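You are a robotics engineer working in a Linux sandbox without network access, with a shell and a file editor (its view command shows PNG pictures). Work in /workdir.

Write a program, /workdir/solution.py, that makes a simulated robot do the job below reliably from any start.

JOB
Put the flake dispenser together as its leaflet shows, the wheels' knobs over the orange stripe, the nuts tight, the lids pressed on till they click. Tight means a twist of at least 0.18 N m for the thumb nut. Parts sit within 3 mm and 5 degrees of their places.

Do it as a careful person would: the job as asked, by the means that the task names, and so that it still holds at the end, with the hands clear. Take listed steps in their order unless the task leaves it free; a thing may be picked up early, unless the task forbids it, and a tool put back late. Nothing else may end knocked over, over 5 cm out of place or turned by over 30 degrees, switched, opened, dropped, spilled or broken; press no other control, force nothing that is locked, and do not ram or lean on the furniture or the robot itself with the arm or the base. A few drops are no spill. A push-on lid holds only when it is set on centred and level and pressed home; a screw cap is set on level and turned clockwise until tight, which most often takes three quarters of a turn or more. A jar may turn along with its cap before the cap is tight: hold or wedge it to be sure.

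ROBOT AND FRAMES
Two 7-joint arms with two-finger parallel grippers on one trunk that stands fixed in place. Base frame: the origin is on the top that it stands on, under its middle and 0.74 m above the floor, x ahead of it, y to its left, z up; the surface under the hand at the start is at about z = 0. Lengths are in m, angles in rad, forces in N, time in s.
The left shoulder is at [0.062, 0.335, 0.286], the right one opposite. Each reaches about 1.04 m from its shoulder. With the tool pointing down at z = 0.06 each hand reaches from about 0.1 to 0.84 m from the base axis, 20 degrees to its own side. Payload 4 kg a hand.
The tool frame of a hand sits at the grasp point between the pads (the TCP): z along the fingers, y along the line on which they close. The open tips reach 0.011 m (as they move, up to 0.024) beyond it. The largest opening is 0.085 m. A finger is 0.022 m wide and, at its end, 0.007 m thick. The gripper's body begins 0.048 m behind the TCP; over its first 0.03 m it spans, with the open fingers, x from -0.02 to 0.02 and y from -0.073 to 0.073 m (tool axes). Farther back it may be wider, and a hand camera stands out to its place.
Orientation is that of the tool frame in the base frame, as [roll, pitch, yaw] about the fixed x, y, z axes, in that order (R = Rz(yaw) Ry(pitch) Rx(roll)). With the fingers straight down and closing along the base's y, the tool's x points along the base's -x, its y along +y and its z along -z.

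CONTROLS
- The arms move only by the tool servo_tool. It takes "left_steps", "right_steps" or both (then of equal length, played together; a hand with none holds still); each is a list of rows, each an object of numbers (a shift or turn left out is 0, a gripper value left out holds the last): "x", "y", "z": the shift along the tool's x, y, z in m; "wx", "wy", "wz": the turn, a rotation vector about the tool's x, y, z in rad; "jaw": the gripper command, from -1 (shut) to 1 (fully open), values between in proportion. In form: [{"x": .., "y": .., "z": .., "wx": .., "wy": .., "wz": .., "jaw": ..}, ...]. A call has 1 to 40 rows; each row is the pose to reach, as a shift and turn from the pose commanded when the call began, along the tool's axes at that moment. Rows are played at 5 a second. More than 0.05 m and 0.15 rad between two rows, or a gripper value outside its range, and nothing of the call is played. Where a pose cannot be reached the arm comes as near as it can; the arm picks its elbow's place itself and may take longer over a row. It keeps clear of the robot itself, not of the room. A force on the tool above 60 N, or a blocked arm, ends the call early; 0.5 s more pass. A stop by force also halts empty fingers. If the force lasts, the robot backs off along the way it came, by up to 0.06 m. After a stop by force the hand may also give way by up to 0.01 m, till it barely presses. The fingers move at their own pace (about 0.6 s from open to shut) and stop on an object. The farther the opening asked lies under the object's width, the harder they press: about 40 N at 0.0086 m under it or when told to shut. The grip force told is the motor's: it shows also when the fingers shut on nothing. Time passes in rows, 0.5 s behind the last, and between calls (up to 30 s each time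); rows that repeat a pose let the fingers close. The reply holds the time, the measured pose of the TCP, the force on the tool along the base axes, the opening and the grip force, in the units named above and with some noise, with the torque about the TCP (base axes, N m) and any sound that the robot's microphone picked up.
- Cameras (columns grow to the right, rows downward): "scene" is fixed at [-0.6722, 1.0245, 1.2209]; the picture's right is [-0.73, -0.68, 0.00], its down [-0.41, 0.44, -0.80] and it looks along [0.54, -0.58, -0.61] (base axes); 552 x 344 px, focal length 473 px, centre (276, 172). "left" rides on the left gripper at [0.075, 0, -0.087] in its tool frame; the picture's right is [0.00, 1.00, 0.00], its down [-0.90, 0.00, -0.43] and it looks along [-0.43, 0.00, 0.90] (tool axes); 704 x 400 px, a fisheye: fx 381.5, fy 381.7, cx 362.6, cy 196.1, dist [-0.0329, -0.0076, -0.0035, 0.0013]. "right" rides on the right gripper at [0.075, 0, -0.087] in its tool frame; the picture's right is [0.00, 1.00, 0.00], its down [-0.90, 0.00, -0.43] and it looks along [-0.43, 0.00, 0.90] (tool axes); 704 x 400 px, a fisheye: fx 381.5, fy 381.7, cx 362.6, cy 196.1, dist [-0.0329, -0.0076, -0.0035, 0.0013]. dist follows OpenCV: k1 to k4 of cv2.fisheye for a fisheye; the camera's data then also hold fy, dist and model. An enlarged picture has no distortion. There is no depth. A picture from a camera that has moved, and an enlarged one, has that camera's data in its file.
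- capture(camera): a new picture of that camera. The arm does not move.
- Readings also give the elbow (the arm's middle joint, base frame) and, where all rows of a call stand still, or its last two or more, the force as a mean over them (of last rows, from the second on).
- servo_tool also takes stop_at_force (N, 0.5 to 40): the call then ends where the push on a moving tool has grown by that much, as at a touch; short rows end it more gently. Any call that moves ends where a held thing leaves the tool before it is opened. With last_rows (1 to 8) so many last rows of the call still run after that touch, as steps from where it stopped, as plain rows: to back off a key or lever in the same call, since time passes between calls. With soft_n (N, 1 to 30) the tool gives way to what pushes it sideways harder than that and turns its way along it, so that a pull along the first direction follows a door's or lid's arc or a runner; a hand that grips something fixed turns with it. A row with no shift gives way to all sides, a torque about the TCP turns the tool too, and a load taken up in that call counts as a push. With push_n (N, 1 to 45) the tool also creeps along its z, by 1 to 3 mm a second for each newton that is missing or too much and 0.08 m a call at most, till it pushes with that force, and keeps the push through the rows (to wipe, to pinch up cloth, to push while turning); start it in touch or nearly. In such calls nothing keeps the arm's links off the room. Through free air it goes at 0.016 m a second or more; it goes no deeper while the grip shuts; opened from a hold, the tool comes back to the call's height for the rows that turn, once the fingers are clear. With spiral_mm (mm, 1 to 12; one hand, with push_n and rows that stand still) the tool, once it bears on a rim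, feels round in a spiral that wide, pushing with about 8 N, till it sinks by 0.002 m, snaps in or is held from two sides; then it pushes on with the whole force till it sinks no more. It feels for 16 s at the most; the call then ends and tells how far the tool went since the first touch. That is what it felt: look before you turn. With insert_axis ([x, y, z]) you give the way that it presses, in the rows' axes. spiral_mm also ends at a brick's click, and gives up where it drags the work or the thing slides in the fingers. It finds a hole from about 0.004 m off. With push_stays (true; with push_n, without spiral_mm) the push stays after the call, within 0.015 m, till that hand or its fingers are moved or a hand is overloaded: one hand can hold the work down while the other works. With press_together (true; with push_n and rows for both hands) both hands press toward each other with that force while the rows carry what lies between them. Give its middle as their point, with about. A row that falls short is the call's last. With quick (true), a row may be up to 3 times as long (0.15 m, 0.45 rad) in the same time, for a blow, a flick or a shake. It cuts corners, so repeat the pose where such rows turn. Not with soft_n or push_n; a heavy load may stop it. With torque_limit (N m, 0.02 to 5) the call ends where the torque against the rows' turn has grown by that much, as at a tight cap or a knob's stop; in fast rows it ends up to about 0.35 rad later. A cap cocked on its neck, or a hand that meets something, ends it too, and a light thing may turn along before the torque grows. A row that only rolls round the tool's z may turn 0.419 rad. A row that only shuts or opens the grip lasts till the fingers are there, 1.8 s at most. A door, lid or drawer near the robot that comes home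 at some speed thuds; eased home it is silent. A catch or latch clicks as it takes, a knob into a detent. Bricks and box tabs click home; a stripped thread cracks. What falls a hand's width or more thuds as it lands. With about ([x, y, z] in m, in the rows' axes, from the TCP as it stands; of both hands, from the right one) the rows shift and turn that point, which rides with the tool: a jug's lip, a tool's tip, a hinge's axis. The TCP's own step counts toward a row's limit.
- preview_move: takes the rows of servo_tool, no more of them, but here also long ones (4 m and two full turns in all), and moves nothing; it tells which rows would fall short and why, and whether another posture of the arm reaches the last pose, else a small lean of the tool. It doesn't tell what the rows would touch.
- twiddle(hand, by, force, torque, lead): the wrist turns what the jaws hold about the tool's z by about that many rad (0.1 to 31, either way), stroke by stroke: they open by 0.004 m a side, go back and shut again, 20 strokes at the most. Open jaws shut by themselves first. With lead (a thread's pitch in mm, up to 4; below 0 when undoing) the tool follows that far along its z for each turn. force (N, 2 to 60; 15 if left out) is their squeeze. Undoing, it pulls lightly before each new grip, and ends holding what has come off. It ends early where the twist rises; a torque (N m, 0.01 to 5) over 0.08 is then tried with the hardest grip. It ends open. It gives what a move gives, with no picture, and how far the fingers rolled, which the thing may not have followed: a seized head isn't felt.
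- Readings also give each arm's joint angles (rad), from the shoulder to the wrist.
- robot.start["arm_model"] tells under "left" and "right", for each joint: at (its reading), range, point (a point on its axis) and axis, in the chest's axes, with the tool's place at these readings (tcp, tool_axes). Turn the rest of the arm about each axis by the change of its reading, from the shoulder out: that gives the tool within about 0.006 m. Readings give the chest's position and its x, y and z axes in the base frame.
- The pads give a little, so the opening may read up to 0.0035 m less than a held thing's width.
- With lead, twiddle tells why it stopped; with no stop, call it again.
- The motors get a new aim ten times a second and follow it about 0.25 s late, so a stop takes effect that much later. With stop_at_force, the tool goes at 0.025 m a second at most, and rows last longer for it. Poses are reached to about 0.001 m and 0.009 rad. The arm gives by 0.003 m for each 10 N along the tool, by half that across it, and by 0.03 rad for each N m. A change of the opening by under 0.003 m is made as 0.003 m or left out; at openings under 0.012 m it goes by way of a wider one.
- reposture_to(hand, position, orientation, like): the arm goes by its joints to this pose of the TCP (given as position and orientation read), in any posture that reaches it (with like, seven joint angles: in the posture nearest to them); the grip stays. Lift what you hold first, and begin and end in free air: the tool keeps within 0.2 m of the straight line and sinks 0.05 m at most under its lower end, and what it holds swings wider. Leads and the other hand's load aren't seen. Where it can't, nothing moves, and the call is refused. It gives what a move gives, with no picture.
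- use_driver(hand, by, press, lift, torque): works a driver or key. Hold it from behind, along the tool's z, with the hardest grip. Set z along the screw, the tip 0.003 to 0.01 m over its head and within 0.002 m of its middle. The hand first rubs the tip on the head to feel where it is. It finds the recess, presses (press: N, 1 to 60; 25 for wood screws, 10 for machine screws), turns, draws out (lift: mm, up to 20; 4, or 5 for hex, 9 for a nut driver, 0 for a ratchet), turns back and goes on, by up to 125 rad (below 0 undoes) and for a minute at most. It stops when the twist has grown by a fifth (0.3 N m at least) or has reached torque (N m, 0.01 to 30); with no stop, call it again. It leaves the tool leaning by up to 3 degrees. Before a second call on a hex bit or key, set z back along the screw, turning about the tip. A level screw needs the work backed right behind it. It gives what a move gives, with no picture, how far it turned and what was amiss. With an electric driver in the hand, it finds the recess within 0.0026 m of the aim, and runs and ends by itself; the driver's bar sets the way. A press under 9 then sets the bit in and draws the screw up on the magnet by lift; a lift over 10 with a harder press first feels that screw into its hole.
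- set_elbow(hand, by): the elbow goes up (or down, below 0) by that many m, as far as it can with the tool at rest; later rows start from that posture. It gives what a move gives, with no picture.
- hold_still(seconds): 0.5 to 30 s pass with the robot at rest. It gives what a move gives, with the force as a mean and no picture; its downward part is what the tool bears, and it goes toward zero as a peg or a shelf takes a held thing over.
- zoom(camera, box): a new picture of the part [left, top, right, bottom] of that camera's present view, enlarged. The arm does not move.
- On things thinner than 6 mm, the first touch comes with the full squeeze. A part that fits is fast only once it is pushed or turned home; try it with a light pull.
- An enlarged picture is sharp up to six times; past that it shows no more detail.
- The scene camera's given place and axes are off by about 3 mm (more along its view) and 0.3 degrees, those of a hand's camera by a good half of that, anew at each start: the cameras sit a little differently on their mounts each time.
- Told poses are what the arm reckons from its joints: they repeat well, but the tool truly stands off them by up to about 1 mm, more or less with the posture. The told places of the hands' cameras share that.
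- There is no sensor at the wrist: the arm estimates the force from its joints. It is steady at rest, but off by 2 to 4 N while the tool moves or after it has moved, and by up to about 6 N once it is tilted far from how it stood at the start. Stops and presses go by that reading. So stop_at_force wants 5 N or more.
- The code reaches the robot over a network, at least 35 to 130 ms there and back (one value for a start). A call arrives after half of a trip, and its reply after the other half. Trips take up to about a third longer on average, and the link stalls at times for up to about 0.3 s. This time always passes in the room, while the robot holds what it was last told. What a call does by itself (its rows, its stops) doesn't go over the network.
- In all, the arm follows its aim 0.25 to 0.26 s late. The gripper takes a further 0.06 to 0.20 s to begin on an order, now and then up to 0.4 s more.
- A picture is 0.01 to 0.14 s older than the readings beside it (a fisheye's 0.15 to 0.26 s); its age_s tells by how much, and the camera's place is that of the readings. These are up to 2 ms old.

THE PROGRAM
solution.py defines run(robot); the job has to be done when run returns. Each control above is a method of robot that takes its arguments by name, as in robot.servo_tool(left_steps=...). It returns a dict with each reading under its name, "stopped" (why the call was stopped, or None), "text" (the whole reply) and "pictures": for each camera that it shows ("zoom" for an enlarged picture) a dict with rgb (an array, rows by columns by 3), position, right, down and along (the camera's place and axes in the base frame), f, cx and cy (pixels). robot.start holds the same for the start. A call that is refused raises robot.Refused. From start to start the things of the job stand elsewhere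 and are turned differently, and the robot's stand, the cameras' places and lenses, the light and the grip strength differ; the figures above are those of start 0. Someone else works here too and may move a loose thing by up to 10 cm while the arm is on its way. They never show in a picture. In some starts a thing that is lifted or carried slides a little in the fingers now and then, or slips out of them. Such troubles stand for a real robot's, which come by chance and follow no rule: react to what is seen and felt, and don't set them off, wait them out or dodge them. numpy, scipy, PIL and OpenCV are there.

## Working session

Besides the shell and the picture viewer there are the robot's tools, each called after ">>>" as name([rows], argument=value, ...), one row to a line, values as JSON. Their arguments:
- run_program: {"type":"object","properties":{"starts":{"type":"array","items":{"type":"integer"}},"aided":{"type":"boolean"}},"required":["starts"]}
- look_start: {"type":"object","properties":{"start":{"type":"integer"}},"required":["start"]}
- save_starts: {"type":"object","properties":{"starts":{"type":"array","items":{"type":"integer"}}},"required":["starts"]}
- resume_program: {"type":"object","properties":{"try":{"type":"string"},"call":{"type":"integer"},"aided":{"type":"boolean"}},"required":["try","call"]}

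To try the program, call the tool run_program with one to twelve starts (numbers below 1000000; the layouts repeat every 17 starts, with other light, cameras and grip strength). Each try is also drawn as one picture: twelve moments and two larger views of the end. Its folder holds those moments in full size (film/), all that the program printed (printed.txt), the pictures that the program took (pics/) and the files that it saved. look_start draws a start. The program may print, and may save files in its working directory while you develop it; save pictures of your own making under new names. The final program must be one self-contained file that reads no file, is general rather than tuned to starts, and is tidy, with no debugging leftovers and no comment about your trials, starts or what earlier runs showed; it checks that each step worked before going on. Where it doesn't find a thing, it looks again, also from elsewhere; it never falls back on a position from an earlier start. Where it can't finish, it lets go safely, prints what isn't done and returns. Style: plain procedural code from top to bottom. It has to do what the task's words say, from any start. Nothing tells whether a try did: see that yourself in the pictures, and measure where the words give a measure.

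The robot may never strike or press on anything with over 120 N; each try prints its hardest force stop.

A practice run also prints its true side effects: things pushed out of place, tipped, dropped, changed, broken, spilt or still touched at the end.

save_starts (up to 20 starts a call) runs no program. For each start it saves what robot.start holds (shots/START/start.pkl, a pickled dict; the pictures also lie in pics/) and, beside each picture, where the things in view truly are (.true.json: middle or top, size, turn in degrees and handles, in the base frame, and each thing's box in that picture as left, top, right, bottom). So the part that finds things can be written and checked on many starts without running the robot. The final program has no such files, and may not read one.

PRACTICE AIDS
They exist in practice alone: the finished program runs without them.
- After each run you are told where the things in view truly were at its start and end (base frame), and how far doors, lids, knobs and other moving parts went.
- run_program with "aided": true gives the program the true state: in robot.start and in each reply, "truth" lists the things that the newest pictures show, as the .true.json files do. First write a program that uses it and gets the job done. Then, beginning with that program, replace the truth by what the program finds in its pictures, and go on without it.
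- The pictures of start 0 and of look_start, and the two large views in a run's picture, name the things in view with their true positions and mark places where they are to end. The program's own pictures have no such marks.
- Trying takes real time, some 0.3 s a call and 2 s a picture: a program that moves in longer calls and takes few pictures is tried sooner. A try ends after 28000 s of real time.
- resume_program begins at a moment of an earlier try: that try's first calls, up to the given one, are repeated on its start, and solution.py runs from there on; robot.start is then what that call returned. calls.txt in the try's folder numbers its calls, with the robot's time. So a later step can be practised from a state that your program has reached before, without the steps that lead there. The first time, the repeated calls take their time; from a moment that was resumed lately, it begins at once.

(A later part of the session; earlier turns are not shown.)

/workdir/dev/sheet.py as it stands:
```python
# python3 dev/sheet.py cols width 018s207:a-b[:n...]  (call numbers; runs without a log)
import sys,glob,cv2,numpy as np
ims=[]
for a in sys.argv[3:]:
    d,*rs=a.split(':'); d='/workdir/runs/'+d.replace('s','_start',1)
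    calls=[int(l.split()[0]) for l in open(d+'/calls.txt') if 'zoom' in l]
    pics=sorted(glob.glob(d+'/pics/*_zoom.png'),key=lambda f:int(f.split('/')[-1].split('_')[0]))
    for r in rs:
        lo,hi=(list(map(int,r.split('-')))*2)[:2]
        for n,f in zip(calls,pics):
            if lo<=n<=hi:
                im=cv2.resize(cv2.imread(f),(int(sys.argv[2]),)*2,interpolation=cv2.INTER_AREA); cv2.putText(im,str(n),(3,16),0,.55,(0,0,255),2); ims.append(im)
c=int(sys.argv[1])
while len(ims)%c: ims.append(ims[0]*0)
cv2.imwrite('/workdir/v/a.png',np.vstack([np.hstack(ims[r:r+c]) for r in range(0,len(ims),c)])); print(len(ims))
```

```bash
cd /workdir && cat src/60_looking.py
```

```text
# ---------------------------------------------------------------- knowing where the things are

# From where the left camera surveys the table: x, y, z, and the hand's yaw and lean in degrees.
SURVEY = [(0.27, 0.52, 0.41, 90, 20), (0.27, 0.32, 0.41, 90, 20), (0.27, 0.12, 0.41, 90, 20),
          (0.20, 0.02, 0.39, 30, 5), (0.33, 0.12, 0.36, 100, 5), (0.45, -0.02, 0.38, 185, 5),
          (0.45, 0.12, 0.41, 90, 20), (0.45, 0.32, 0.41, 90, 20), (0.45, 0.52, 0.41, 90, 20)]
TABLE_CORNERS = (0.05, -0.68), (0.72, 0.68)
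# The scores from which a fit counts as a sighting, as a likely one and as a sure one.
SEEN, LIKELY, SURE = 0.3, 0.39, 0.45


def assembly():
    """The base and the parts that are built in."""
    return things_of("base") + [thing for thing in world.things if thing.seat is not None]


def loose_parts(*kinds):
    return [thing for thing in world.things
            if thing.seat is None and thing.kind in (kinds or KINDS) and thing.kind not in FURNISHINGS]


def forget(*things):
    world.things = [thing for thing in world.things if thing not in things]


def give_up(thing):
    """Forgets a thing that is not where it was thought to be."""
    world.empty_spots.append((thing.kind, thing.pose))
    forget(thing)


def missing(kind):
    return KINDS[kind].count - len(things_of(kind)) - sum(arm.held == kind for arm in rig.arms.values())


def screens_near(point, *spared):
    """The things that may hide something at this point from a camera above."""
    return [(SHAPES[thing.kind], thing.pose) for thing in world.things
            if thing not in spared and np.linalg.norm(thing.pose[:2, 3] - point[:2]) < SHAPES[thing.kind].radius + 0.1]


def camera_slopes(view):
    """How a view's camera shifts and turns with its correction and with the zeros of the first six joints."""
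    back = inverse(forward(view.hand, view.angles)) @ view.told
    moved = [forward(view.hand, view.angles + 0.001 * joint) @ back for joint in np.eye(7)[:6]]
    return np.column_stack([np.eye(6), *[step_between(view.told, camera) / 0.001 for camera in moved]])


def calibrate(views):
    """Corrects the cameras' mounts and the joints' zeros by the fingers, the base and the boards in the views."""
    marks = [thing for thing in world.things if thing.kind in ("base", "hopper board", "pillar board")]
    guesses, pads = [thing.pose for thing in marks], open_pads()
    loose = np.r_[np.tile(np.r_[freedom(3, 0.2), [0.0005] * 6], 2), np.tile(freedom(20, [0.05, 0.05, 5]), len(marks))]
    drift = np.zeros((4 + len(marks), 6))
    for reach in np.array([10, 7, 5, 3.5, 2.5, 1.5, 1]) * MM:
        finds, slopes = [], []
        for view in views:
            arm, own, by_camera = rig.arms[view.hand], 2 * HANDS.index(view.hand), camera_slopes(view)
            fingers = (pads, view.camera @ inverse(arm.mount @ arm.correction), unscreened(view))
            for index, sight in enumerate([fingers, *[(SHAPES[thing.kind], thing.pose, view) for thing in marks]]):
                find = find_edges(*sight, reach)
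                if find:
                    slope = np.zeros((len(find.points), *drift.shape))
                    by_arm = -edge_slopes(find, inverse(view.camera) @ sight[1]) @ by_camera
                    slope[:, own] = by_arm[:, :6]
                    if sight is not fingers:
                        slope[:, own + 1], slope[:, 3 + index] = by_arm[:, 6:], edge_slopes(find, np.eye(4))
                    finds.append(find)
                    slopes.append(slope.reshape(len(slope), -1))
        drift += solve_edges(finds, slopes, reach * np.geomspace(0.5, 0.2, 8), drift.ravel(), loose).reshape(-1, 6)
        for hand, step, zeros in zip(HANDS, drift[::2], drift[1::2]):
            rig.arms[hand].correction, rig.arms[hand].zeros = nudged(np.eye(4), step), np.r_[zeros, 0]
            rig.arms[hand].aim = tool_pose(hand)
        for thing, guess, step in zip(marks, guesses, drift[4:]):
            thing.pose = nudged(guess, step)
        for view in views:
            place_camera(view)
    world.table = np.median([thing.pose[2, 3] for thing in marks] or [0])


def can_rest(kind, pose):
    """Whether a thing at this pose would lie on something, and not inside anything."""
    skin, cores = carry(pose, SHAPES[kind].skin), carry(pose, SHAPES[kind].solids[:, :3])
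    spaces = [skin[:, 2].min() - world.table]
    if distances(robot_stand().solids, cores * [1, 1, 0]).min() < 5 * MM:
        return False
    for thing in world.things:
        solids, back = SHAPES[thing.kind].solids, inverse(thing.pose)
        holder = (thing.kind in (*FURNISHINGS, "catcher") or thing.seat is not None) \
            and kind not in (*FURNISHINGS, thing.kind)
        if not holder and distances(solids, carry(back, cores)).min() < 0:
            return False
        spaces.append(clearance(solids, carry(back, skin)).min())
    return abs(min(spaces)) < (6.5 if kind not in FURNISHINGS else 25) * MM


def explain(volume, thing):
    """Wipes the clues that a known thing accounts for, unless other things may lie on it."""
    if thing.kind not in ("base", "hopper board", "pillar board") and thing.seat is None:
        cells = np.round((skin_of(thing) - volume.low) / VOXEL).astype(np.int32)
        ground = np.zeros(volume.clues.shape[2:], np.uint8)
        cv2.fillConvexPoly(ground, cv2.convexHull(cells[:, 1::-1]), 1)
        volume.clues[:, :, ground > 0] = 0


def credit(kind, pose, score):
    """A fit's likelihood, less something for each time that such a thing was sought there in vain."""
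    in_vain = sum(kind == sought and gap(pose, spot)[0] < 0.04 for sought, spot in world.empty_spots)
    return likelihood(kind, pose, score, screens_near(pose[:3, 3])) - 0.08 * in_vain


def search(views, corners, kinds, heights, thorough=False, least=SEEN):
    """Adds the missing things of these kinds that the views show between two corners of the table.

    heights bounds how far above the table they may rest, and least is the credit that they need.
    A thorough search tries more places, and poses in which a part leans on something.
    """
    if not views or not any(map(missing, kinds)):
        return
    heights = world.table + np.array(heights)
    volume = clue_volume(views, [*corners[0], heights[0] - VOXEL], [*corners[1], heights[1] + 0.13])
    for thing in world.things:
        explain(volume, thing)
    for kind in filter(missing, kinds):
        most = 2 if kind in FURNISHINGS else missing(kind) + 3
        guesses = [guess for up in KINDS[kind].ups
                   for _, guess in propose(volume, kind, up, heights, most * (4 if thorough else 1))]
        if "board" in kind:
            guesses = [guess @ turn(Z * quarter * 90 * DEG) for guess in guesses for quarter in range(4)]
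        elif thorough and kind not in FURNISHINGS:
            others = [found for up in leaning_ups(kind) for found in propose(volume, kind, up, heights, most)]
            guesses += [guess for _, guess in sorted(others, key=lambda found: -found[0])[:15]]
        fits = [settle(kind, guess, views, screens=screens_near(guess[:3, 3])) for guess in guesses]
        fits.sort(key=lambda found: -found[1])
        if kind in ("nut", "hopper") or thorough and kind not in FURNISHINGS:
            fits[:most] = [settle_closely(kind, pose, views, screens_near(pose[:3, 3])) for pose, _ in fits[:most]]
        for worth, pose in sorted([(credit(kind, *found), found[0]) for found in fits], key=lambda rated: -rated[0]):
            if missing(kind) and worth > least and len(best_views(kind, pose, views)) > 1 and can_rest(kind, pose):
                world.things.append(Thing(kind, pose))
                explain(volume, world.things[-1])


def survey():
    """Views of the whole table."""
    views = []
    for hand, (x, y, z, yaw, lean) in product(HANDS, SURVEY):
        side = rig.arms[hand].side
        if travel(hand, viewpoint(hand, (x, side * y, z), side * yaw * DEG, lean * DEG)):
            views.append(photograph(hand))
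    return views


def take_stock(views):
    """Finds the furnishings, calibrates the cameras by them, and finds the parts."""
    search(views, TABLE_CORNERS, FURNISHINGS, (-0.02, 0.01))
    calibrate(views)
    search(views, TABLE_CORNERS, KINDS, (-MM, 24 * MM), least=SURE)
    search(views, TABLE_CORNERS, KINDS, (-MM, 24 * MM), thorough=True)


def look_round(point, radius, height, hand=None):
    """Views from three sides, or else two, of what lies round a point; if possible with this hand's camera."""
    tours, scenes = [], {each: obstacles(each) for each in HANDS}
    for each, yaw, rise in product(HANDS, np.arange(12) * 30 * DEG, np.arange(height, 0.49 - point[2], 0.04)):
        facing = shift(*point) @ turn(Z * yaw)
        poses = np.array([viewpoint(each, carry(facing, rise * np.array(eye)), yaw, lean * DEG)
                          for *eye, lean in ((0.05, 0.33, 1, 18), (-0.42, 0, 0.95, 0), (0.05, -0.33, 1, 18))])
        angles = posture(each, poses)
        effort = np.linalg.norm(angles[1] - posture(each, rig.arms[each].aim)) + abs(angles[1, 6])
        effort += 150 * rise + 5 * (each != hand) + 4 * np.sum(bad_luck(each, poses))
        tours.append((effort, each, poses[slack(each, angles) > 1]))
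    for least, (_, each, poses) in product((3, 2), sorted(tours, key=lambda tour: tour[0])):
        poses = [pose for pose in poses if len(poses) >= least and space_for(each, pose, scenes[each]) > 12 * MM
                 and space_round(gripper(OPEN), pose, scenes[each]) > 12 * MM]
        if len(poses) >= least:
            around = point + radius * np.array([X, Y, -X, -Y])
            return [photograph(each, around) for pose in poses if travel(each, pose)]
    return []


def views_showing(thing, views):
    """The views in which most of a thing should be seen, and the things that may hide the rest."""
    screens = screens_near(thing.pose[:3, 3], thing)
    return [view for view in views if share_in_sight(thing.kind, thing.pose, view, screens) > 0.5], screens


def review(views, *spared):
    """Updates the loose parts and boards that the views show. Gives the parts that are gone, now forgotten."""
    gone = []
    for thing in things_of("hopper board") + things_of("pillar board") + loose_parts():
        showing, screens = views_showing(thing, views)
        if len(showing) > 1 and thing not in spared:
            pose, score = settle(thing.kind, thing.pose, showing, 5 * MM, screens)
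            if likelihood(thing.kind, pose, score, screens) > SURE:
                thing.pose = pose
            elif thing.kind not in FURNISHINGS:
                gone.append(thing)
    forget(*gone)
    return gone


def find_near(point):
    """Looks for the missing things round a point of the table."""
    views = look_round(np.r_[point[:2], world.table], 0.2, 0.38)
    review(views)
    near = [skin_of(thing)[:, 2].max() for thing in world.things
            if thing.kind != "leaflet" and np.linalg.norm(thing.pose[:2, 3] - point[:2]) < 0.15]
    heights = -MM, max(near + [0.02]) - world.table
    search(views, (point[:2] - 0.18, point[:2] + 0.18), KINDS, heights, thorough=True, least=SURE)


def find_anywhere():
    """Looks over the whole table again."""
    views = survey()
    review(views)
    search(views, TABLE_CORNERS, KINDS, (-MM, 24 * MM), thorough=True)


def shift_assembly(parts, change):
    for part in parts:
        part.pose = change @ part.pose


def track_assembly(views):
    """Refines where the dispenser stands. Tells whether the views show it about where it was."""
    parts = assembly()
    before = parts[0].pose
    pieces = [(SHAPES[part.kind], inverse(before) @ part.pose) for part in parts]
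    guess = raised(levelled("base", before), world.table - before[2, 3])
    pose, score = max((fit(pieces, guess, views, freedom([reach, reach, 1.5], [0.15, 0.15, 3]), reach * MM)
                       for reach in (5, 14)), key=lambda found: found[1])
    if score > LIKELY:
        shift_assembly(parts, pose @ inverse(before))
    return score > LIKELY


def find_assembly():
    """Finds the dispenser after it has been moved. Tells whether it did."""
    base, *parts = assembly()
    views = look_round(base.pose[:3, 3], 0.2, 0.4)
    forget(base, *parts)
    search(views, (base.pose[:2, 3] - 0.28, base.pose[:2, 3] + 0.28), ["base"], (-MM, MM))
    found = things_of("base")
    forget(*found)
    world.things += [base, *parts]
    if found:
        shift_assembly([base, *parts], found[0].pose @ inverse(base.pose))
    return track_assembly(views)


def check_tops(views):
    """Forgets the hoppers and lids that these views should show uppermost on the dispenser, but do not."""
    for part in assembly()[::-1]:
        covered = any(gap(raised(part.pose, 0.06), lid.pose)[0] < 0.04 for lid in things_of("lid"))
        if part.kind in ("hopper", "lid") and not covered:
            showing, screens = views_showing(part, views)
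            if len(showing) > 1 and match(part.kind, part.pose, showing, freedom(3, 2), 5 * MM, screens)[1] < SURE:
                forget(part)


def look_at_assembly(hand, point):
    """Looks round a point of the dispenser to learn how that stands now. Gives the views, or none if it is lost."""
    views = look_round(point, 0.15, min(0.22, world.table + 0.42 - point[2]), hand)
    return views if track_assembly(views) or find_assembly() else []
```

```bash
cd /workdir && cat dev/pre.py; cat src/30_vision.py
```

```text
import glob as _g
for f in sorted(_g.glob('/workdir/src/*.py'))+['/workdir/dev/tools.py']: exec(compile(open(f).read(),f,'exec'))
np.set_printoptions(precision=3,suppress=True,linewidth=170)
# ---------------------------------------------------------------- fitting models to pictures

# How each colour differs from its surroundings, in brightness and in redness.
CONTRAST = np.zeros((10, 2))
CONTRAST[[HAZE, WOOD, WHITE, BLACK, TEAL, ORANGE]] = [1, 0], [0.3, 1], [1, 0], [-1, 0], [0, -1], [0, 1]
# For the edges of each colour: the contrast at which one is half seen, and how much one counts.
FAINT = np.array([0.08, 0.04, 0.05, 0.08, 0.08] + 5 * [0.12])
WEIGHT = np.array([0.4, 0.25] + 8 * [1.0])
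TAPS = np.linspace(-1, 1, 27)


def tones(rgb):
    """Log brightness and redness (below zero for teal) of every pixel."""
    rgb = rgb.astype(np.float32)
    total = rgb.sum(2) + 30
    return np.dstack([np.log(total), (2 * rgb[..., 0] - rgb[..., 1] - rgb[..., 2]) / total])


def camera_pose(picture):
    pose = np.eye(4)
    pose[:3] = np.column_stack([picture[key] for key in ("right", "down", "along", "position")])
    pose[:3, :3] = Rotation.from_matrix(pose[:3, :3]).as_matrix()
    return pose


def make_view(picture, screens):
    """A pinhole picture with its camera's pose; screens are (model, pose) pairs in the way."""
    told = camera_pose(picture)
    layers = [cv2.GaussianBlur(tones(picture["rgb"]), (0, 0), 0.7)]
    for _ in range(3):
        layers.append(cv2.pyrDown(layers[-1]))
    light, red = layers[3].reshape(-1, 2).T
    usual = np.float32([np.median(light), np.median(np.r_[0, red[np.abs(red) < 0.18]])])
    return Record(told=told, camera=told, focal=picture["f"], layers=layers, screens=screens, usual=usual,
                  centre=np.array([picture["cx"], picture["cy"]]) - 0.5, size=np.array(picture["rgb"].shape[1::-1]))


def unscreened(view, kept=0):
    """The view without its screens, but for the first so many."""
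    return Record(**{**vars(view), "screens": view.screens[:kept]})


def project(view, points):
    local = (points - view.camera[:3, 3]) @ view.camera[:3, :3]
    return local[..., :2] / np.maximum(local[..., 2:], 1e-3) * view.focal + view.centre


def in_sight(view, points, screens=()):
    """Which points lie in the picture with nothing in front of them."""
    pixels = project(view, points)
    seen = ((pixels > 4) & (pixels < view.size - 5)).all(1)
    for shape, pose in [*view.screens, *screens]:
        back = inverse(pose)
        eye = carry(back, view.camera[:3, 3])
        seen[seen] = first_hit(shape.solids, eye, carry(back, points[seen]) - eye) > 0.995
    return seen


def outline(shape, eye):
    """The edges seen from eye, all in the model's frame.

    Gives the points, their directions, their normals across the line of sight and their
    colours. On the silhouette the normals point outward, and clear material has the colour HAZE;
    other edges have the colour CLEAR or HOLE.
    """
    points, directions, owners = [shape.points], [shape.directions], [shape.owners]
    for owner, solid in enumerate(shape.solids):
        toward = eye[:2] - solid[:2]
        if solid[6] and solid[7] != HOLE and np.hypot(*toward) > 1.5 * solid[3]:
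            for side in (-1, 1):
                angle = np.arctan2(toward[1], toward[0]) + side * np.arccos(solid[3] / np.hypot(*toward))
                line = np.outer(spread(solid[5], shape.spacing), Z) + [np.cos(angle), np.sin(angle), 0]
                points.append(solid[:3] + line * solid[3:6])
                directions.append(np.tile(Z, (len(line), 1)))
                owners.append(np.full(len(line), owner))
    points, directions, owners = np.vstack(points), np.vstack(directions), np.concatenate(owners)
    rays = points - eye
    normals = np.cross(directions, unit(rays))
    seen = first_hit(shape.solids, eye, rays) > 1 - 0.3 * MM / np.linalg.norm(rays, axis=1)
    seen &= np.linalg.norm(normals, axis=1) > 0.3
    points, directions, owners, rays = points[seen], directions[seen], owners[seen], rays[seen]
    normals = unit(normals[seen])
    colours = shape.solids[owners, 7].astype(int)
    clear = colours == CLEAR
    free = np.zeros((2, len(rays)), bool)
    for row, beside in zip(free, (rays + 0.1 * MM * normals, rays - 0.1 * MM * normals)):
        row[~clear] = np.isinf(first_hit(shape.solids, eye, beside[~clear]))
        if clear.any():
            row[clear] = np.isinf(first_hit(shape.solids, eye, beside[clear], passing=HOLE))
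    normals[free[1]] *= -1
    rim = free[0] != free[1]
    first = np.where(np.abs(directions[:, 2:]) > 0.5, X, Z)
    slant = np.abs((normals * first).sum(1))
    rounding = shape.bevel * (slant + np.sqrt(np.abs(1 - slant ** 2)) - 1) * rim
    colours = np.where(clear, np.where(rim, HAZE, CLEAR), np.where(rim, colours, HOLE))
    return Record(points=points - rounding[:, None] * normals, directions=directions, normals=normals,
                  colours=colours, owners=owners)


def find_edges(shape, pose, view, reach, screens=()):
    """Looks for edges in the picture within reach of each edge of the model.

    Gives, for each edge point, the offsets along its normal and the strengths (0 to 1) of the
    picture's edges there; None if hardly any of the model is in sight.
    """
    eye = carry(inverse(pose), view.camera[:3, 3])
    edges = outline(shape, eye)
    seen = in_sight(view, carry(pose, edges.points), screens)
    if seen.sum() < 12:
        return None
    points, normals, colours = edges.points[seen], edges.normals[seen], edges.colours[seen]
    pixel = np.median(np.linalg.norm(points - eye, axis=1)) / view.focal
    reach = max(reach, 4 * pixel)
    pitch = reach * (TAPS[1] - TAPS[0])
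    level = int(np.clip(np.round(np.log2(1.3 * pitch / pixel)), 0, 3))
    across = points[:, None] + reach * TAPS[:, None] * normals[:, None]
    profile = 0
    for along in (-0.3, -0.1, 0.1, 0.3):
        places = across + along * min(shape.spacing, 4 * MM) * edges.directions[seen][:, None]
        pixels = (project(view, carry(pose, places)) / 2 ** level).astype(np.float32)
        profile = profile + cv2.remap(view.layers[level], pixels, None, cv2.INTER_CUBIC,
                                      borderMode=cv2.BORDER_REPLICATE) / 4
    drop = (profile[:, :-2] - profile[:, 2:]) * 1.5 * pixel * 2 ** level / pitch
    size = np.linalg.norm(drop, axis=2)
    expected = CONTRAST[colours]
    telling = expected.any(1)
    size[telling] = np.maximum((drop * expected[:, None]).sum(2), 0.2 * size)[telling]
    before, peak, after = size[:, :-2], size[:, 1:-1], size[:, 2:]
    fine = np.clip(0.5 * (after - before) / np.maximum(2 * peak - before - after, 1e-9), -0.5, 0.5)
    strength = ((peak > before) & (peak >= after)) * peak ** 2 / (peak ** 2 + FAINT[colours, None] ** 2)
    return Record(points=points, normals=normals, colours=colours, owners=edges.owners[seen], pixel=pixel,
                  offsets=reach * TAPS[2:-2] + fine * pitch, strength=strength,
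                  pull=strength * np.sqrt(peak / (peak.max(1, keepdims=True) + 1e-9)), weight=WEIGHT[colours])


def solve_edges(finds, slopes, widths, drift, freedom):
    """The step of the unknowns that lays most model edges on picture edges.

    slopes tell how the edge points move with the unknowns; widths are the shrinking
    tolerances; drift is how far the unknowns already are from their guess, and freedom how far
    they are expected to be at most.
    """
    offsets, pull = np.vstack([f.offsets for f in finds]), np.vstack([f.pull for f in finds])
    weight = np.concatenate([f.weight for f in finds])
    grain = np.concatenate([np.full(len(f.points), 0.6 * f.pixel) for f in finds])
    slopes = np.vstack(slopes)
    stiffness = 1 / np.asarray(freedom) ** 2
    step = np.zeros(len(stiffness))
    for width in widths:
        width = np.hypot(width, grain)
        miss = offsets - (slopes @ step)[:, None]
        belief = pull * np.exp(-0.5 * (miss / width[:, None]) ** 2)
        belief *= (0.2 * weight / width ** 2 / (belief.sum(1) + 0.2))[:, None]
        system = slopes.T @ (slopes * belief.sum(1)[:, None]) + np.diag(stiffness)
        step += np.linalg.solve(system, slopes.T @ (belief * miss).sum(1) - stiffness * (drift + step))
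    return step


def edge_slopes(find, frame):
    """How edge points move along their normals as the model shifts and turns in some frame.

    frame is the model's pose in that frame.
    """
    normals = find.normals @ frame[:3, :3].T
    return np.hstack([normals, np.cross(carry(frame, find.points), normals)])


def freedom(shifts, turns):
    """Six tolerances from mm and degrees; each may be one number or three."""
    return np.r_[np.ones(3) * shifts * MM, np.ones(3) * turns * DEG]


def agreement(finds):
    """The share of the models' edges that the pictures show where they should be."""
    total = hits = 0
    for find in finds:
        width = np.hypot(0.5 * MM, 0.9 * find.pixel)
        hits += find.weight @ (find.strength * np.exp(-0.5 * (find.offsets / width) ** 2)).max(1)
        total += find.weight.sum()
    return hits / (total + 3)


def fit(pieces, guess, views, loose, reach=6 * MM, screens=()):
    """Refines the pose of a rigid group of (model, pose in the group) pieces.

    Gives the pose and how well the pictures agree with it.
    """
    pose = guess
    while True:
        placed = [(shape, pose @ place) for shape, place in pieces]
        finds, slopes = [], []
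        for view, (index, (shape, place)) in product(views, enumerate(pieces)):
            others = [*screens, *placed[:index], *placed[index + 1:]]
            find = find_edges(shape, pose @ place, view, max(reach, 1.5 * MM), others)
            if find:
                finds.append(find)
                slopes.append(edge_slopes(find, place))
        if not finds or reach < 0.7 * MM:
            return pose, agreement(finds)
        widths = reach * np.geomspace(0.5, 0.2, 8)
        pose = nudged(pose, solve_edges(finds, slopes, widths, step_between(guess, pose), loose))
        reach /= 2
```

```bash
cd /workdir && python3 dev/sheet.py 3 600 024s221:556-568; ls runs/024_start221 | head
```

```text
6
calls.txt
film
film.png
log.pkl
pics
printed.txt
solution.py
```

View /workdir/v/a.png

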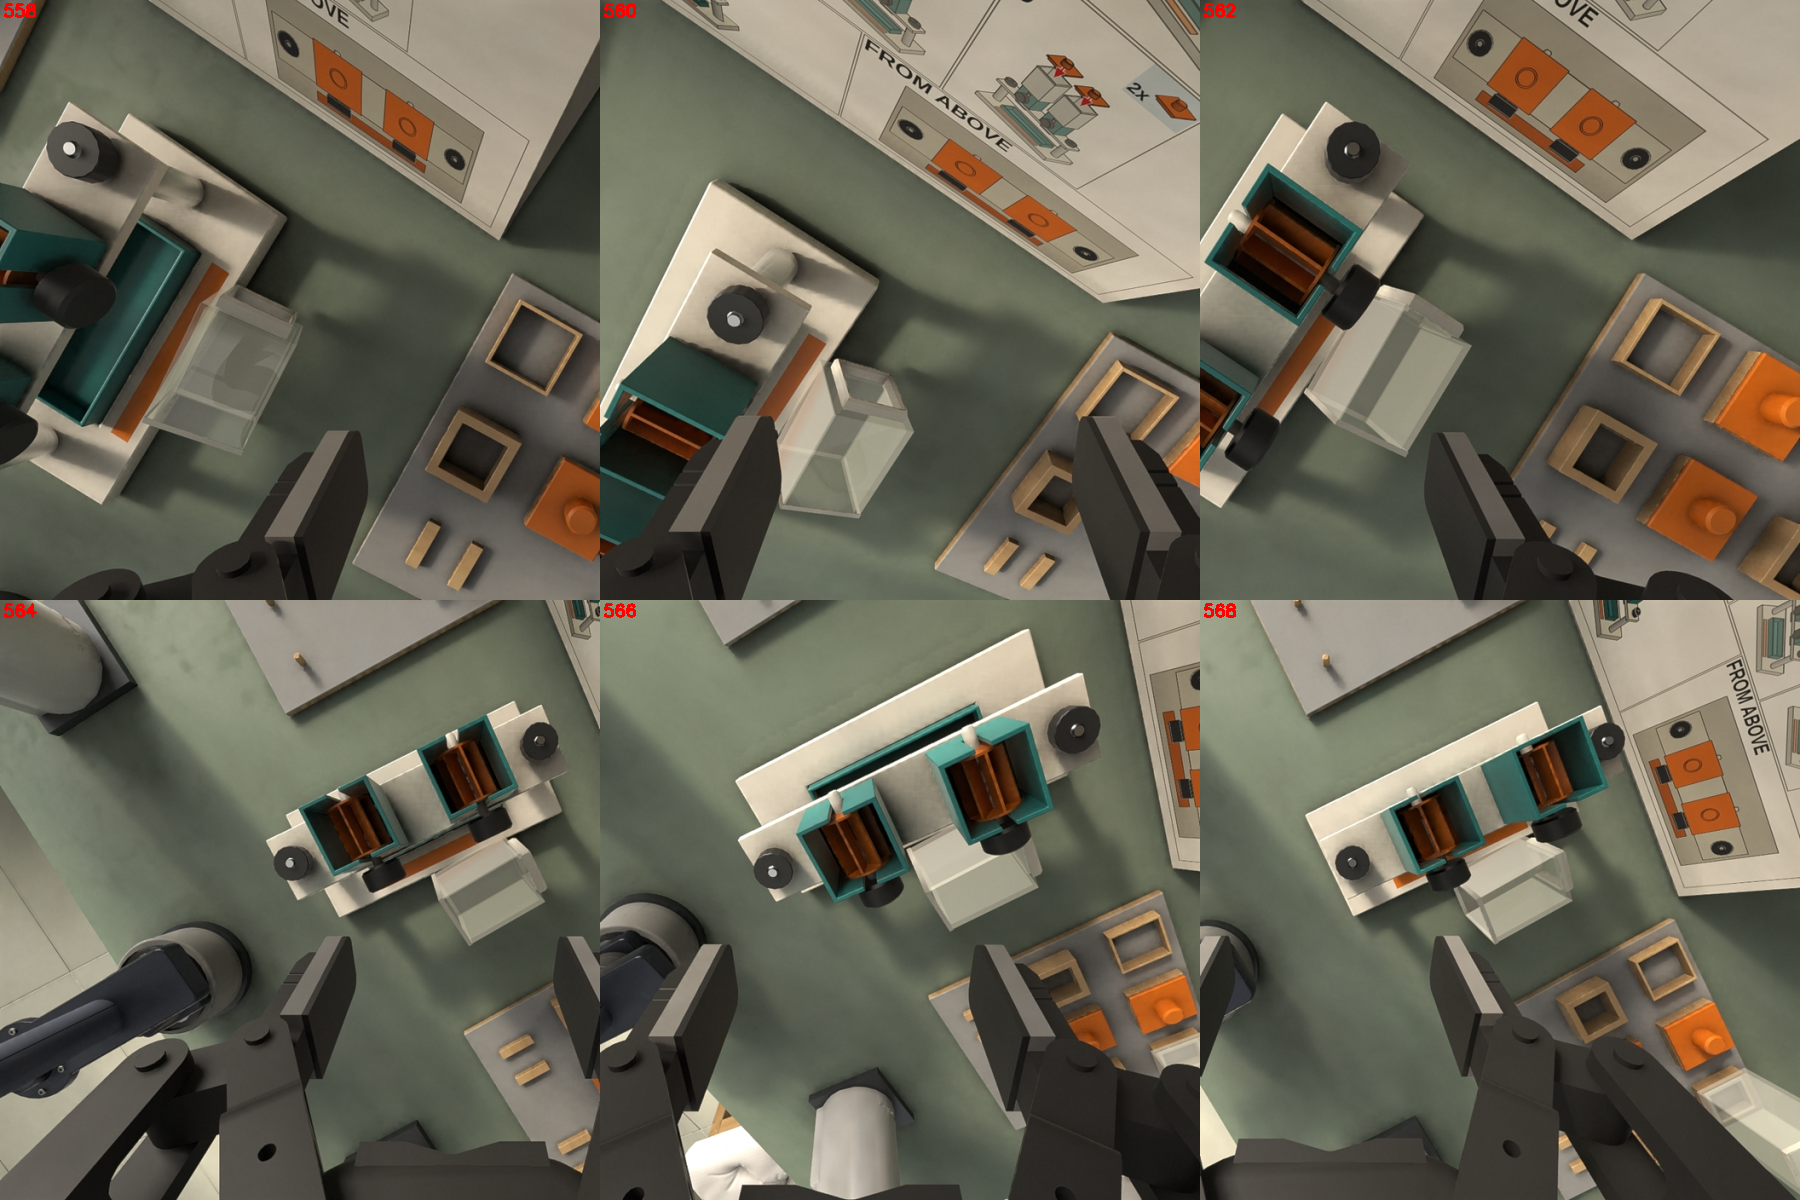

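```bash
cd /workdir && cat dev/tools.py; ls dev
```

```text
import json,glob,pickle,sys,time
def load_view(f,corr=None):
    p=json.load(open(f[:-4]+'.json')); p['rgb']=cv2.imread(f)[:,:,::-1]
    v=make_view(p,[]); v.rgb=p['rgb']; v.name=f
    return v
def draw(view,items,crop=None,size=None,screens=()):
    im=np.ascontiguousarray(view.rgb[:,:,::-1]); sc=1; o=np.zeros(2)
    if crop is not None:
        c=project(view,np.array(crop[0])); r=crop[1]*view.focal/np.linalg.norm(view.camera[:3,3]-crop[0])
        sc=size/(2*r); o=c-r
        im=cv2.warpAffine(im,np.array([[sc,0,-o[0]*sc],[0,sc,-o[1]*sc]]),(size,size),flags=cv2.INTER_CUBIC)
    for it in items:
        shape,pose=it[:2]
        e=outline(shape,carry(inverse(pose),view.camera[:3,3])); P=carry(pose,e.points); s=in_sight(view,P,[x for x in screens if x[1] is not pose])
        for p,c in zip((project(view,P[s])-o)*sc,e.colours[s]):
            cv2.circle(im,tuple(int(round(x*16)) for x in p),16,(255,0,255) if c>1 else (0,255,255),-1,cv2.LINE_AA,4)
        if len(it)>2:
            p=(project(view,carry(pose,shape.middle))-o)*sc
            if np.abs(p).max()<5000: cv2.putText(im,it[2],(int(p[0])-20,int(p[1])),0,0.45,(0,0,255),1,cv2.LINE_AA)
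    return im
def montage(ims,cols,out,w=None):
    if w: ims=[cv2.resize(i,(w,w*i.shape[0]//i.shape[1]),interpolation=cv2.INTER_AREA) for i in ims]
    ims=list(ims)
    while len(ims)%cols: ims.append(ims[0]*0)
    cv2.imwrite(out,np.vstack([np.hstack(ims[r:r+cols]) for r in range(0,len(ims),cols)]))
def fit_dims(fn,par,groups,bevel=0.5,spacing=2,iters=4,camfree=(0.5,0.05),verbose=True):
    """groups: list of [pose, views]; each view has own small offset; returns the fitted parameters"""
    names=list(par); par=dict(par)
    obs=[]
    m=model(fn(**par),bevel,spacing)
    for gi,(pose,views) in enumerate(groups):
        pose,sc=fit([(m,np.eye(4))],pose,views,freedom(10,5))
        for v in views:
            p,sc=fit([(m,np.eye(4))],pose,[v],freedom(2,0.4),reach=4*MM); obs.append([v,p,pose])
    for it in range(iters):
        m=model(fn(**par),bevel,spacing); reach=[3,2,1.5,1,1,1,1][it]*MM
        dS=[(np.array(fn(**{**par,n:par[n]+1}))-m.solids)[:,:6] for n in names]
        finds=[];slopes=[];N=len(names)+6*len(obs)
        for i,(v,p,p0) in enumerate(obs):
            f=find_edges(m,p,v,max(reach,1.5*MM))
            if f is None: continue
            J=np.zeros((len(f.points),N)); s=m.solids[f.owners]; u=(f.points-s[:,:3])/s[:,3:6]
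            for k,d in enumerate(dS): J[:,k]=((d[f.owners,:3]+d[f.owners,3:6]*u)*f.normals).sum(1)
            J[:,len(names)+6*i:len(names)+6*i+6]=edge_slopes(f,np.eye(4)); finds.append(f); slopes.append(J)
        drift=np.concatenate([np.zeros(len(names))]+[step_between(o[2],o[1]) for o in obs])
        st=solve_edges(finds,slopes,reach*np.geomspace(0.5,0.2,8),drift,np.r_[np.ones(len(names))*2,np.tile(freedom(2,0.4),len(obs))])
        for k,n in enumerate(names): par[n]+=st[k]
        for i,o in enumerate(obs): o[1]=nudged(o[1],st[len(names)+6*i:][:6])
    if verbose: print({k:round(float(v),2) for k,v in par.items()},[round(agreement([f]),2).item() for f in finds])
    return par,model(fn(**par),bevel,spacing),obs
def load_run(d):
    st,log=pickle.load(open(d+'/log.pkl','rb'))
    set_up_rig(Record(start=st,Refused=Exception))
    return st,log
def at_call(log,n): rig.readings=log[n-1]
def run_view(d,log,n,corr=None):
    e=log[n-1]; rig.readings=e; h=e['args']['camera']
    p=dict(e['pic']); p['rgb']=cv2.imread(sorted(glob.glob(d+'/pics/*_zoom.png'),key=lambda f:int(f.split('/')[-1].split('_')[0]))[sum('pic' in x for x in log[:n-1])])[:,:,::-1]
    v=make_view(p,[(gripper(opening(k)),tool_pose(k)) for k in HANDS]+[(robot_stand(),np.eye(4))]); v.rgb=p['rgb']; v.hand=h; v.n=n; v.angles=joints(h); v.camera=skew(h)@v.told@(e['corr'] if corr is None else corr)[h]
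    return v
NAMES={'dispenser base':'base','crumb catcher':'catcher','bridge plate':'plate','pillar':'pillar','chute':'chute','paddle wheel':'wheel','hopper':'hopper','thumb nut':'nut','hopper lid':'lid','dispenser leaflet':'leaflet','hopper board':'hopper board','pillar board':'pillar board'}
def truth(s):
    seen={}
    for c in ['scene','left','right']:
        for t in json.load(open(f'/workdir/shots/{s}/pics/000_{c}.true.json'))['things']:
            t['kind']=NAMES[t['name']]; seen[(t['name'],tuple(t['centre']))]=t
    return list(seen.values())
def load_found(d):
    st,log=load_run(d); corr,things,world.table=pickle.load(open(d+'/found.pkl','rb'))
    world.things=[Thing(*x) for x in things]
    for h in HANDS: rig.arms[h].correction=corr[h]; rig.arms[h].aim=rig.arms[h].parking
    return st,log,corr
def state_at(log,n):
    e=log[n-1]; rig.readings=dict(e); world.things=[Thing(*x) for x in e['things']]; world.table=e['table']
    for h in HANDS:
        vars(rig.arms[h]).update(e['arms'][h]); rig.arms[h].correction=e['corr'][h]
def fit_dims2(fn,par,obs,bevel=0.5,spacing=1.5,free=(0.35,0.3),reaches=(3,2,1.5,1,.7)):
    """obs: list of [view, pose]; tight prior on each pose"""
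    names=list(par); par=dict(par); obs=[[v,p,p] for v,p in obs]
    for reach in np.array(reaches)*MM:
        m=model(fn(**par),bevel,spacing)
        dS=[(np.array(fn(**{**par,n:par[n]+1}))-m.solids)[:,:6] for n in names]
        finds=[];slopes=[];N=len(names)+6*len(obs)
        for i,(v,p,p0) in enumerate(obs):
            f=find_edges(m,p,v,max(reach,1.2*MM))
            if f is None: continue
            J=np.zeros((len(f.points),N)); s=m.solids[f.owners]; u=(f.points-s[:,:3])/s[:,3:6]
            for k,d in enumerate(dS): J[:,k]=((d[f.owners,:3]+d[f.owners,3:6]*u)*f.normals).sum(1)
            J[:,len(names)+6*i:len(names)+6*i+6]=edge_slopes(f,np.eye(4)); finds.append(f); slopes.append(J)
        drift=np.concatenate([np.zeros(len(names))]+[step_between(o[2],o[1]) for o in obs])
        st=solve_edges(finds,slopes,reach*np.geomspace(0.5,0.2,8),drift,np.r_[np.ones(len(names))*2,np.tile(freedom(*free),len(obs))])
        for k,n in enumerate(names): par[n]+=st[k]
        for i,o in enumerate(obs): o[1]=nudged(o[1],st[len(names)+6*i:][:6])
    print({k:round(float(v),2) for k,v in par.items()},[round(agreement([f]),2).item() for f in finds])
    return model(fn(**par),bevel,spacing),obs
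def held_views(d,kind):
    st,log=load_run(d); out=[]; hold=None
    for n,e in enumerate(log):
        hs=[h for h in HANDS if e['arms'][h]['held']==kind]
        if not hs: hold=None; k=0; continue
        if hold is None: hold=e['arms'][hs[0]]['hold']
        if 'pic' in e and e['args']['camera']==hs[0]:
            k+=1
            if k==2:
                v=run_view(d,log,n+1); out.append([v,tool_pose(hs[0])@hold])
    return out
def close_views(d,kind):
    st,log=load_run(d); out=[]
    for n,e in enumerate(log):
        if 'pic' in e and n+5<len(log) and any(log[n+4]['arms'][h]['held']==kind and not e['arms'][h]['held'] for h in HANDS):
            v=run_view(d,log,n+1); T=tool_pose(v.hand)@shift(z=.1)
            out.append([v,min([p for k,p,_ in e['things'] if k==kind],key=lambda p:gap(p,T)[0])])
    return out
def bare_view(d,n):
    """a view of a run without log; the rig's calibration must be loaded from another run of the same start"""
    calls=[int(l.split()[0]) for l in open(d+'/calls.txt') if 'zoom' in l]
    if n not in calls: return None
    f=sorted(glob.glob(d+'/pics/*_zoom.png'),key=lambda f:int(f.split('/')[-1].split('_')[0]))[calls.index(n)]
    v=load_view(f); best=None
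    for h in HANDS:
        T=v.told@inverse(rig.arms[h].mount); v.hand=h; v.angles=posture(h,T); place_camera(v); v.screens=[(gripper(.04),T)]
        sc=sum(agreement([x for x in [find_edges(SHAPES[t.kind],t.pose,v,1.5*MM)] if x]) for t in world.things if t.kind in FURNISHINGS)-(slack(h,v.angles)<.5)
        if best is None or sc>best[0]: best=(sc,h,v.angles)
    v.hand,v.angles=best[1:]; place_camera(v); v.n=n
    return v
astray.py
brief.sh
build.sh
cal1.py
cands.py
crop.py
detect.py
dims1.py
dres.py
drops.py
droptest.py
dropwhy.py
e10.py
e11.py
e2.py
e3.py
e4.py
e4head.py
e5.py
e6.py
e7.py
e8.py
e9.py
final.sh
hook.py
lib0.py
lint.py
mont.py
odd.sh
overlay.py
pic.py
plantest.py
pre.py
rd.py
resume.py
sheet.py
show.sh
sub.py
t1.py
t10.py
t11.py
t12.py
t2.py
t3.py
t4.py
t5.py
t6.py
t7.py
t8.py
t9.py
tools.py
tr.sh
```

```bash
cd /workdir && cat dev/cands.py; cat src/20_models.py
```

```text
exec(open('dev/pre.py').read())
d='runs/'+sys.argv[1].replace('s','_start',1); kind=sys.argv[2]; st,log=load_run(d)
n0=next(n for n,e in enumerate(log) if e['things']); corr=log[n0]['corr']
views=[run_view(d,log,n+1,corr) for n,e in enumerate(log[:n0]) if 'pic' in e]; state_at(log,n0+1)
print(len(views),'views; table',world.table,[(x.kind,(x.pose[:3,3]*1000).round().tolist()) for x in world.things if x.kind in FURNISHINGS+(kind,)])
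forget(*things_of(kind)); _c=credit
def credit(k,p,s):
    r=_c(k,p,s); print((p[:3,3]*1000).round(),p[:3,2].round(2),'%.2f %.2f'%(s,r),'mis %.1f'%(1000*misfit(k,p,screens_near(p[:3,3]))),can_rest(k,p),len(best_views(k,p,views))); return r
search(views, TABLE_CORNERS, [kind], (-MM, 24 * MM))
# ---------------------------------------------------------------- the things of the job

SIDES = (-1, 1)


def frame(colour, outer, inner, bottom, top, x=0, y=0):
    """A square tube."""
    return [block(colour, outer, outer, bottom, top, x, y), block(HOLE, inner, inner, bottom, top, x, y)]


# The base has its stripe toward -y, a chute its slots along y, a wheel its knob toward -z.
SHAPES = {
    "base": model([block(WHITE, 260, 120, 0, 18), block(HOLE, 152, 57, 12, 18),
                   block(ORANGE, 150, 14, 18, 18.2, y=-45),
                   *[drum(METAL, 8, 18, 113, x=108 * side) for side in SIDES]], bevel=1.5, spacing=6),
    "catcher": model([block(TEAL, 150, 55, -10, 10), block(HOLE, 144.8, 49.8, -7.3, 10),
                      block(HOLE, 143, 48, 0, 12)], spacing=5),
    "pillar": model([drum(METAL, 22, -35, 35), drum(HOLE, 9, -34, 34),
                     drum(HOLE, 11.4, 34, 35), drum(HOLE, 11.4, -35, -34)]),
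    "plate": model([block(WHITE, 250, 56, -4, 4),
                    *[block(HOLE, 37.2, 37.2, -4, 4, x=45 * side) for side in SIDES],
                    *[block(HOLE, 9.4, 9.4, -4, 4, x=108 * side) for side in SIDES]], spacing=5),
    "nut": model([drum(BLACK, 27.7, -3.8, 8), drum(BLACK, 17, -8, -3.8), drum(HOLE, 8.4, -8, 8)], spacing=2.5),
    "chute": model([block(TEAL, 52, 52, -17, 35), block(TEAL, 36, 36, -35, -17),
                    block(HOLE, 46.4, 46.4, -14, 35), block(HOLE, 31.8, 31.8, -35, -14),
                    *[block(HOLE, 9.2, 2.8, 1, 35, y=24.6 * side) for side in SIDES]]),
    "wheel": model([drum(BLACK, 31, -41, -26.7), drum(WHITE, 8, -26.7, 40.5), drum(ORANGE, 35, -14.7, 26.5)]),
    "hopper": model([*frame(WHITE, 59.3, 58.3, 43.5, 47), block(CLEAR, 58, 58, -38, 43.5),
                     *frame(WHITE, 44.8, 38.6, -47, -38)], bevel=0.2, spacing=4),
    "lid": model([block(ORANGE, 60, 60, -6.5, -2.5), drum(ORANGE, 22, -2.5, 13),
                  block(ORANGE, 52, 52, -14, -6.5)], bevel=1),
    "pillar board": model([block(GREY, 260, 260, 0, 8),
                           *[block(WOOD, 8, 66, 8, 22, x=85 * side, y=90) for side in SIDES],
                           *[drum(WOOD, 7, 8, 23, x=x, y=-90) for x in (-97.5, -32.5, 32.5, 97.5)]], spacing=8),
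    "hopper board": model([block(GREY, 260, 260, 0, 8),
                           *[row for side in SIDES for row in frame(WOOD, 52, 38, 8, 28, x=90 * side)],
                           *[row for side in SIDES for row in frame(WOOD, 58, 47, 8, 20, x=90 * side, y=90)],
                           *[row for y in (0, 90) for row in frame(WOOD, 60, 54, 8, 18, y=y)],
                           *[block(WOOD, 10, 40, 8, 14, x=x, y=-88) for x in (-89, -51, 51, 89)]], spacing=8),
    "leaflet": model([block(WHITE, 420, 322, -2, 0)], spacing=12),
}
LEAFLET_UP = np.array([0, np.sin(55 * DEG), np.cos(55 * DEG)])

# For each kind: how many there are, how often it repeats in a turn about its z (0: it is round),
# whether it is the same upside down, and which of its axes may point up when it is at rest.
KINDS = {
    "base": Record(count=1, folds=1, flips=False, ups=[Z]),
    "leaflet": Record(count=1, folds=1, flips=False, ups=[LEAFLET_UP]),
    "hopper board": Record(count=1, folds=1, flips=False, ups=[Z]),
    "pillar board": Record(count=1, folds=1, flips=False, ups=[Z]),
    "catcher": Record(count=1, folds=2, flips=False, ups=[Z, -Z, Y]),
    "plate": Record(count=1, folds=2, flips=True, ups=[Z]),
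    "chute": Record(count=2, folds=2, flips=False, ups=[Z, X, Y, -Z]),
    "lid": Record(count=2, folds=4, flips=False, ups=[Z, -Z]),
    "wheel": Record(count=2, folds=0, flips=False, ups=[X, Z]),
    "nut": Record(count=2, folds=0, flips=False, ups=[Z, X, -Z]),
    "hopper": Record(count=2, folds=4, flips=False, ups=[Z, X, -Z]),
    "pillar": Record(count=2, folds=0, flips=True, ups=[Z, X]),
}
FURNISHINGS = ("base", "leaflet", "hopper board", "pillar board")


def standing_on(up, onto=Z):
    """The turn that brings a direction of a model to point up."""
    axis = np.cross(up, onto)
    return turn((unit(axis) if axis.any() else X) * np.arccos(np.clip(up @ onto, -1, 1)))


@lru_cache(maxsize=None)
def symmetries(kind):
    """The turns that leave a thing looking the same."""
    folds = KINDS[kind].folds or 24
    return np.array([turn(X * np.pi * flip) @ turn(Z * 2 * np.pi * fold / folds)
                     for flip in range(1 + KINDS[kind].flips) for fold in range(folds)])


def lookalikes(kind):
    """The turns after which a part looks much the same, but is not: end over end, and a chute's slots crosswise."""
    middle = shift(*SHAPES[kind].middle)
    return [middle @ turn(Y * np.pi * flip) @ turn(Z * np.pi / 2 * quarter) @ inverse(middle)
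            for flip in range(2 - KINDS[kind].flips) for quarter in range(1 + (kind == "chute"))][1:]


def leaning_ups(kind):
    """The directions of a model that may point up when it leans on something."""
    traits = KINDS[kind]
    arcs = [(side, end) for side in (X, Y)[:1 + (traits.folds == 2)] for end in (Z, -Z)[:2 - traits.flips]]
    return [unit(first + slope * second) for first, second in arcs + [(X, Y)] * (traits.folds > 0)
            for slope in (0.4, 1, 2.5)]


@lru_cache(maxsize=None)
def gripper_with_gap(millimetres):
    half = millimetres / 2
    tip = fingertip(millimetres * MM) / MM
    solids = [block(BLACK, 66, 84, -142, -66), block(BLACK, 28, 30, -96, -58, x=-34),
              block(BLACK, 70, 34, -124, -79, x=66), block(WHITE, 50, 94, -172, -138, x=55),
              drum(WHITE, 78, -260, -142), drum(WHITE, 110, -355, -260)]
    knuckle = 62 + half * 0.25
    for side in SIDES:
        for length, inner, outer, back, front in [
                (22, half, half + 7.5, tip - 38, tip), (15, half + 7, half + 13.5, tip - 40, tip - 6),
                (35, half + 1, half + 16, tip - 54, tip - 37), (27, half + 10, half + 33, tip - 62, tip - 44),
                (39, min(half, 0.5 * half + 5), 0.5 * half + 48, -72, tip - 54), (27, 0, knuckle, -98, -62)]:
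            solids.append(block(BLACK, length, outer - inner, back, front, y=side * (inner + outer) / 2))
    solids = np.array(solids)
    return Record(solids=solids, skin=surface_points(solids, 40 * MM))


def open_pads():
    """The outline of the fully open fingertips, as a hand's own camera sees it."""
    pads = model([block(GREY, 19.9, 8.4, -27, 10.4, x=-0.95, y=46.85 * side) for side in SIDES], 0.2, 1)
    x, y, z = pads.points.T / MM
    clean = (z > 10) | (z > -15) & ((x > 0) == (abs(y) > 47))
    pads.points, pads.directions, pads.owners = pads.points[clean], pads.directions[clean], pads.owners[clean]
    return pads


def fingertip(width):
    """How far the fingertips reach beyond the TCP at an opening; they swing on links."""
    return np.sqrt(0.0575 ** 2 - (width / 2 - 0.0057) ** 2) - 0.033


def gripper(width):
    """The model of a hand with its camera and wrist, in the tool frame."""
    return gripper_with_gap(round(width / MM))
```

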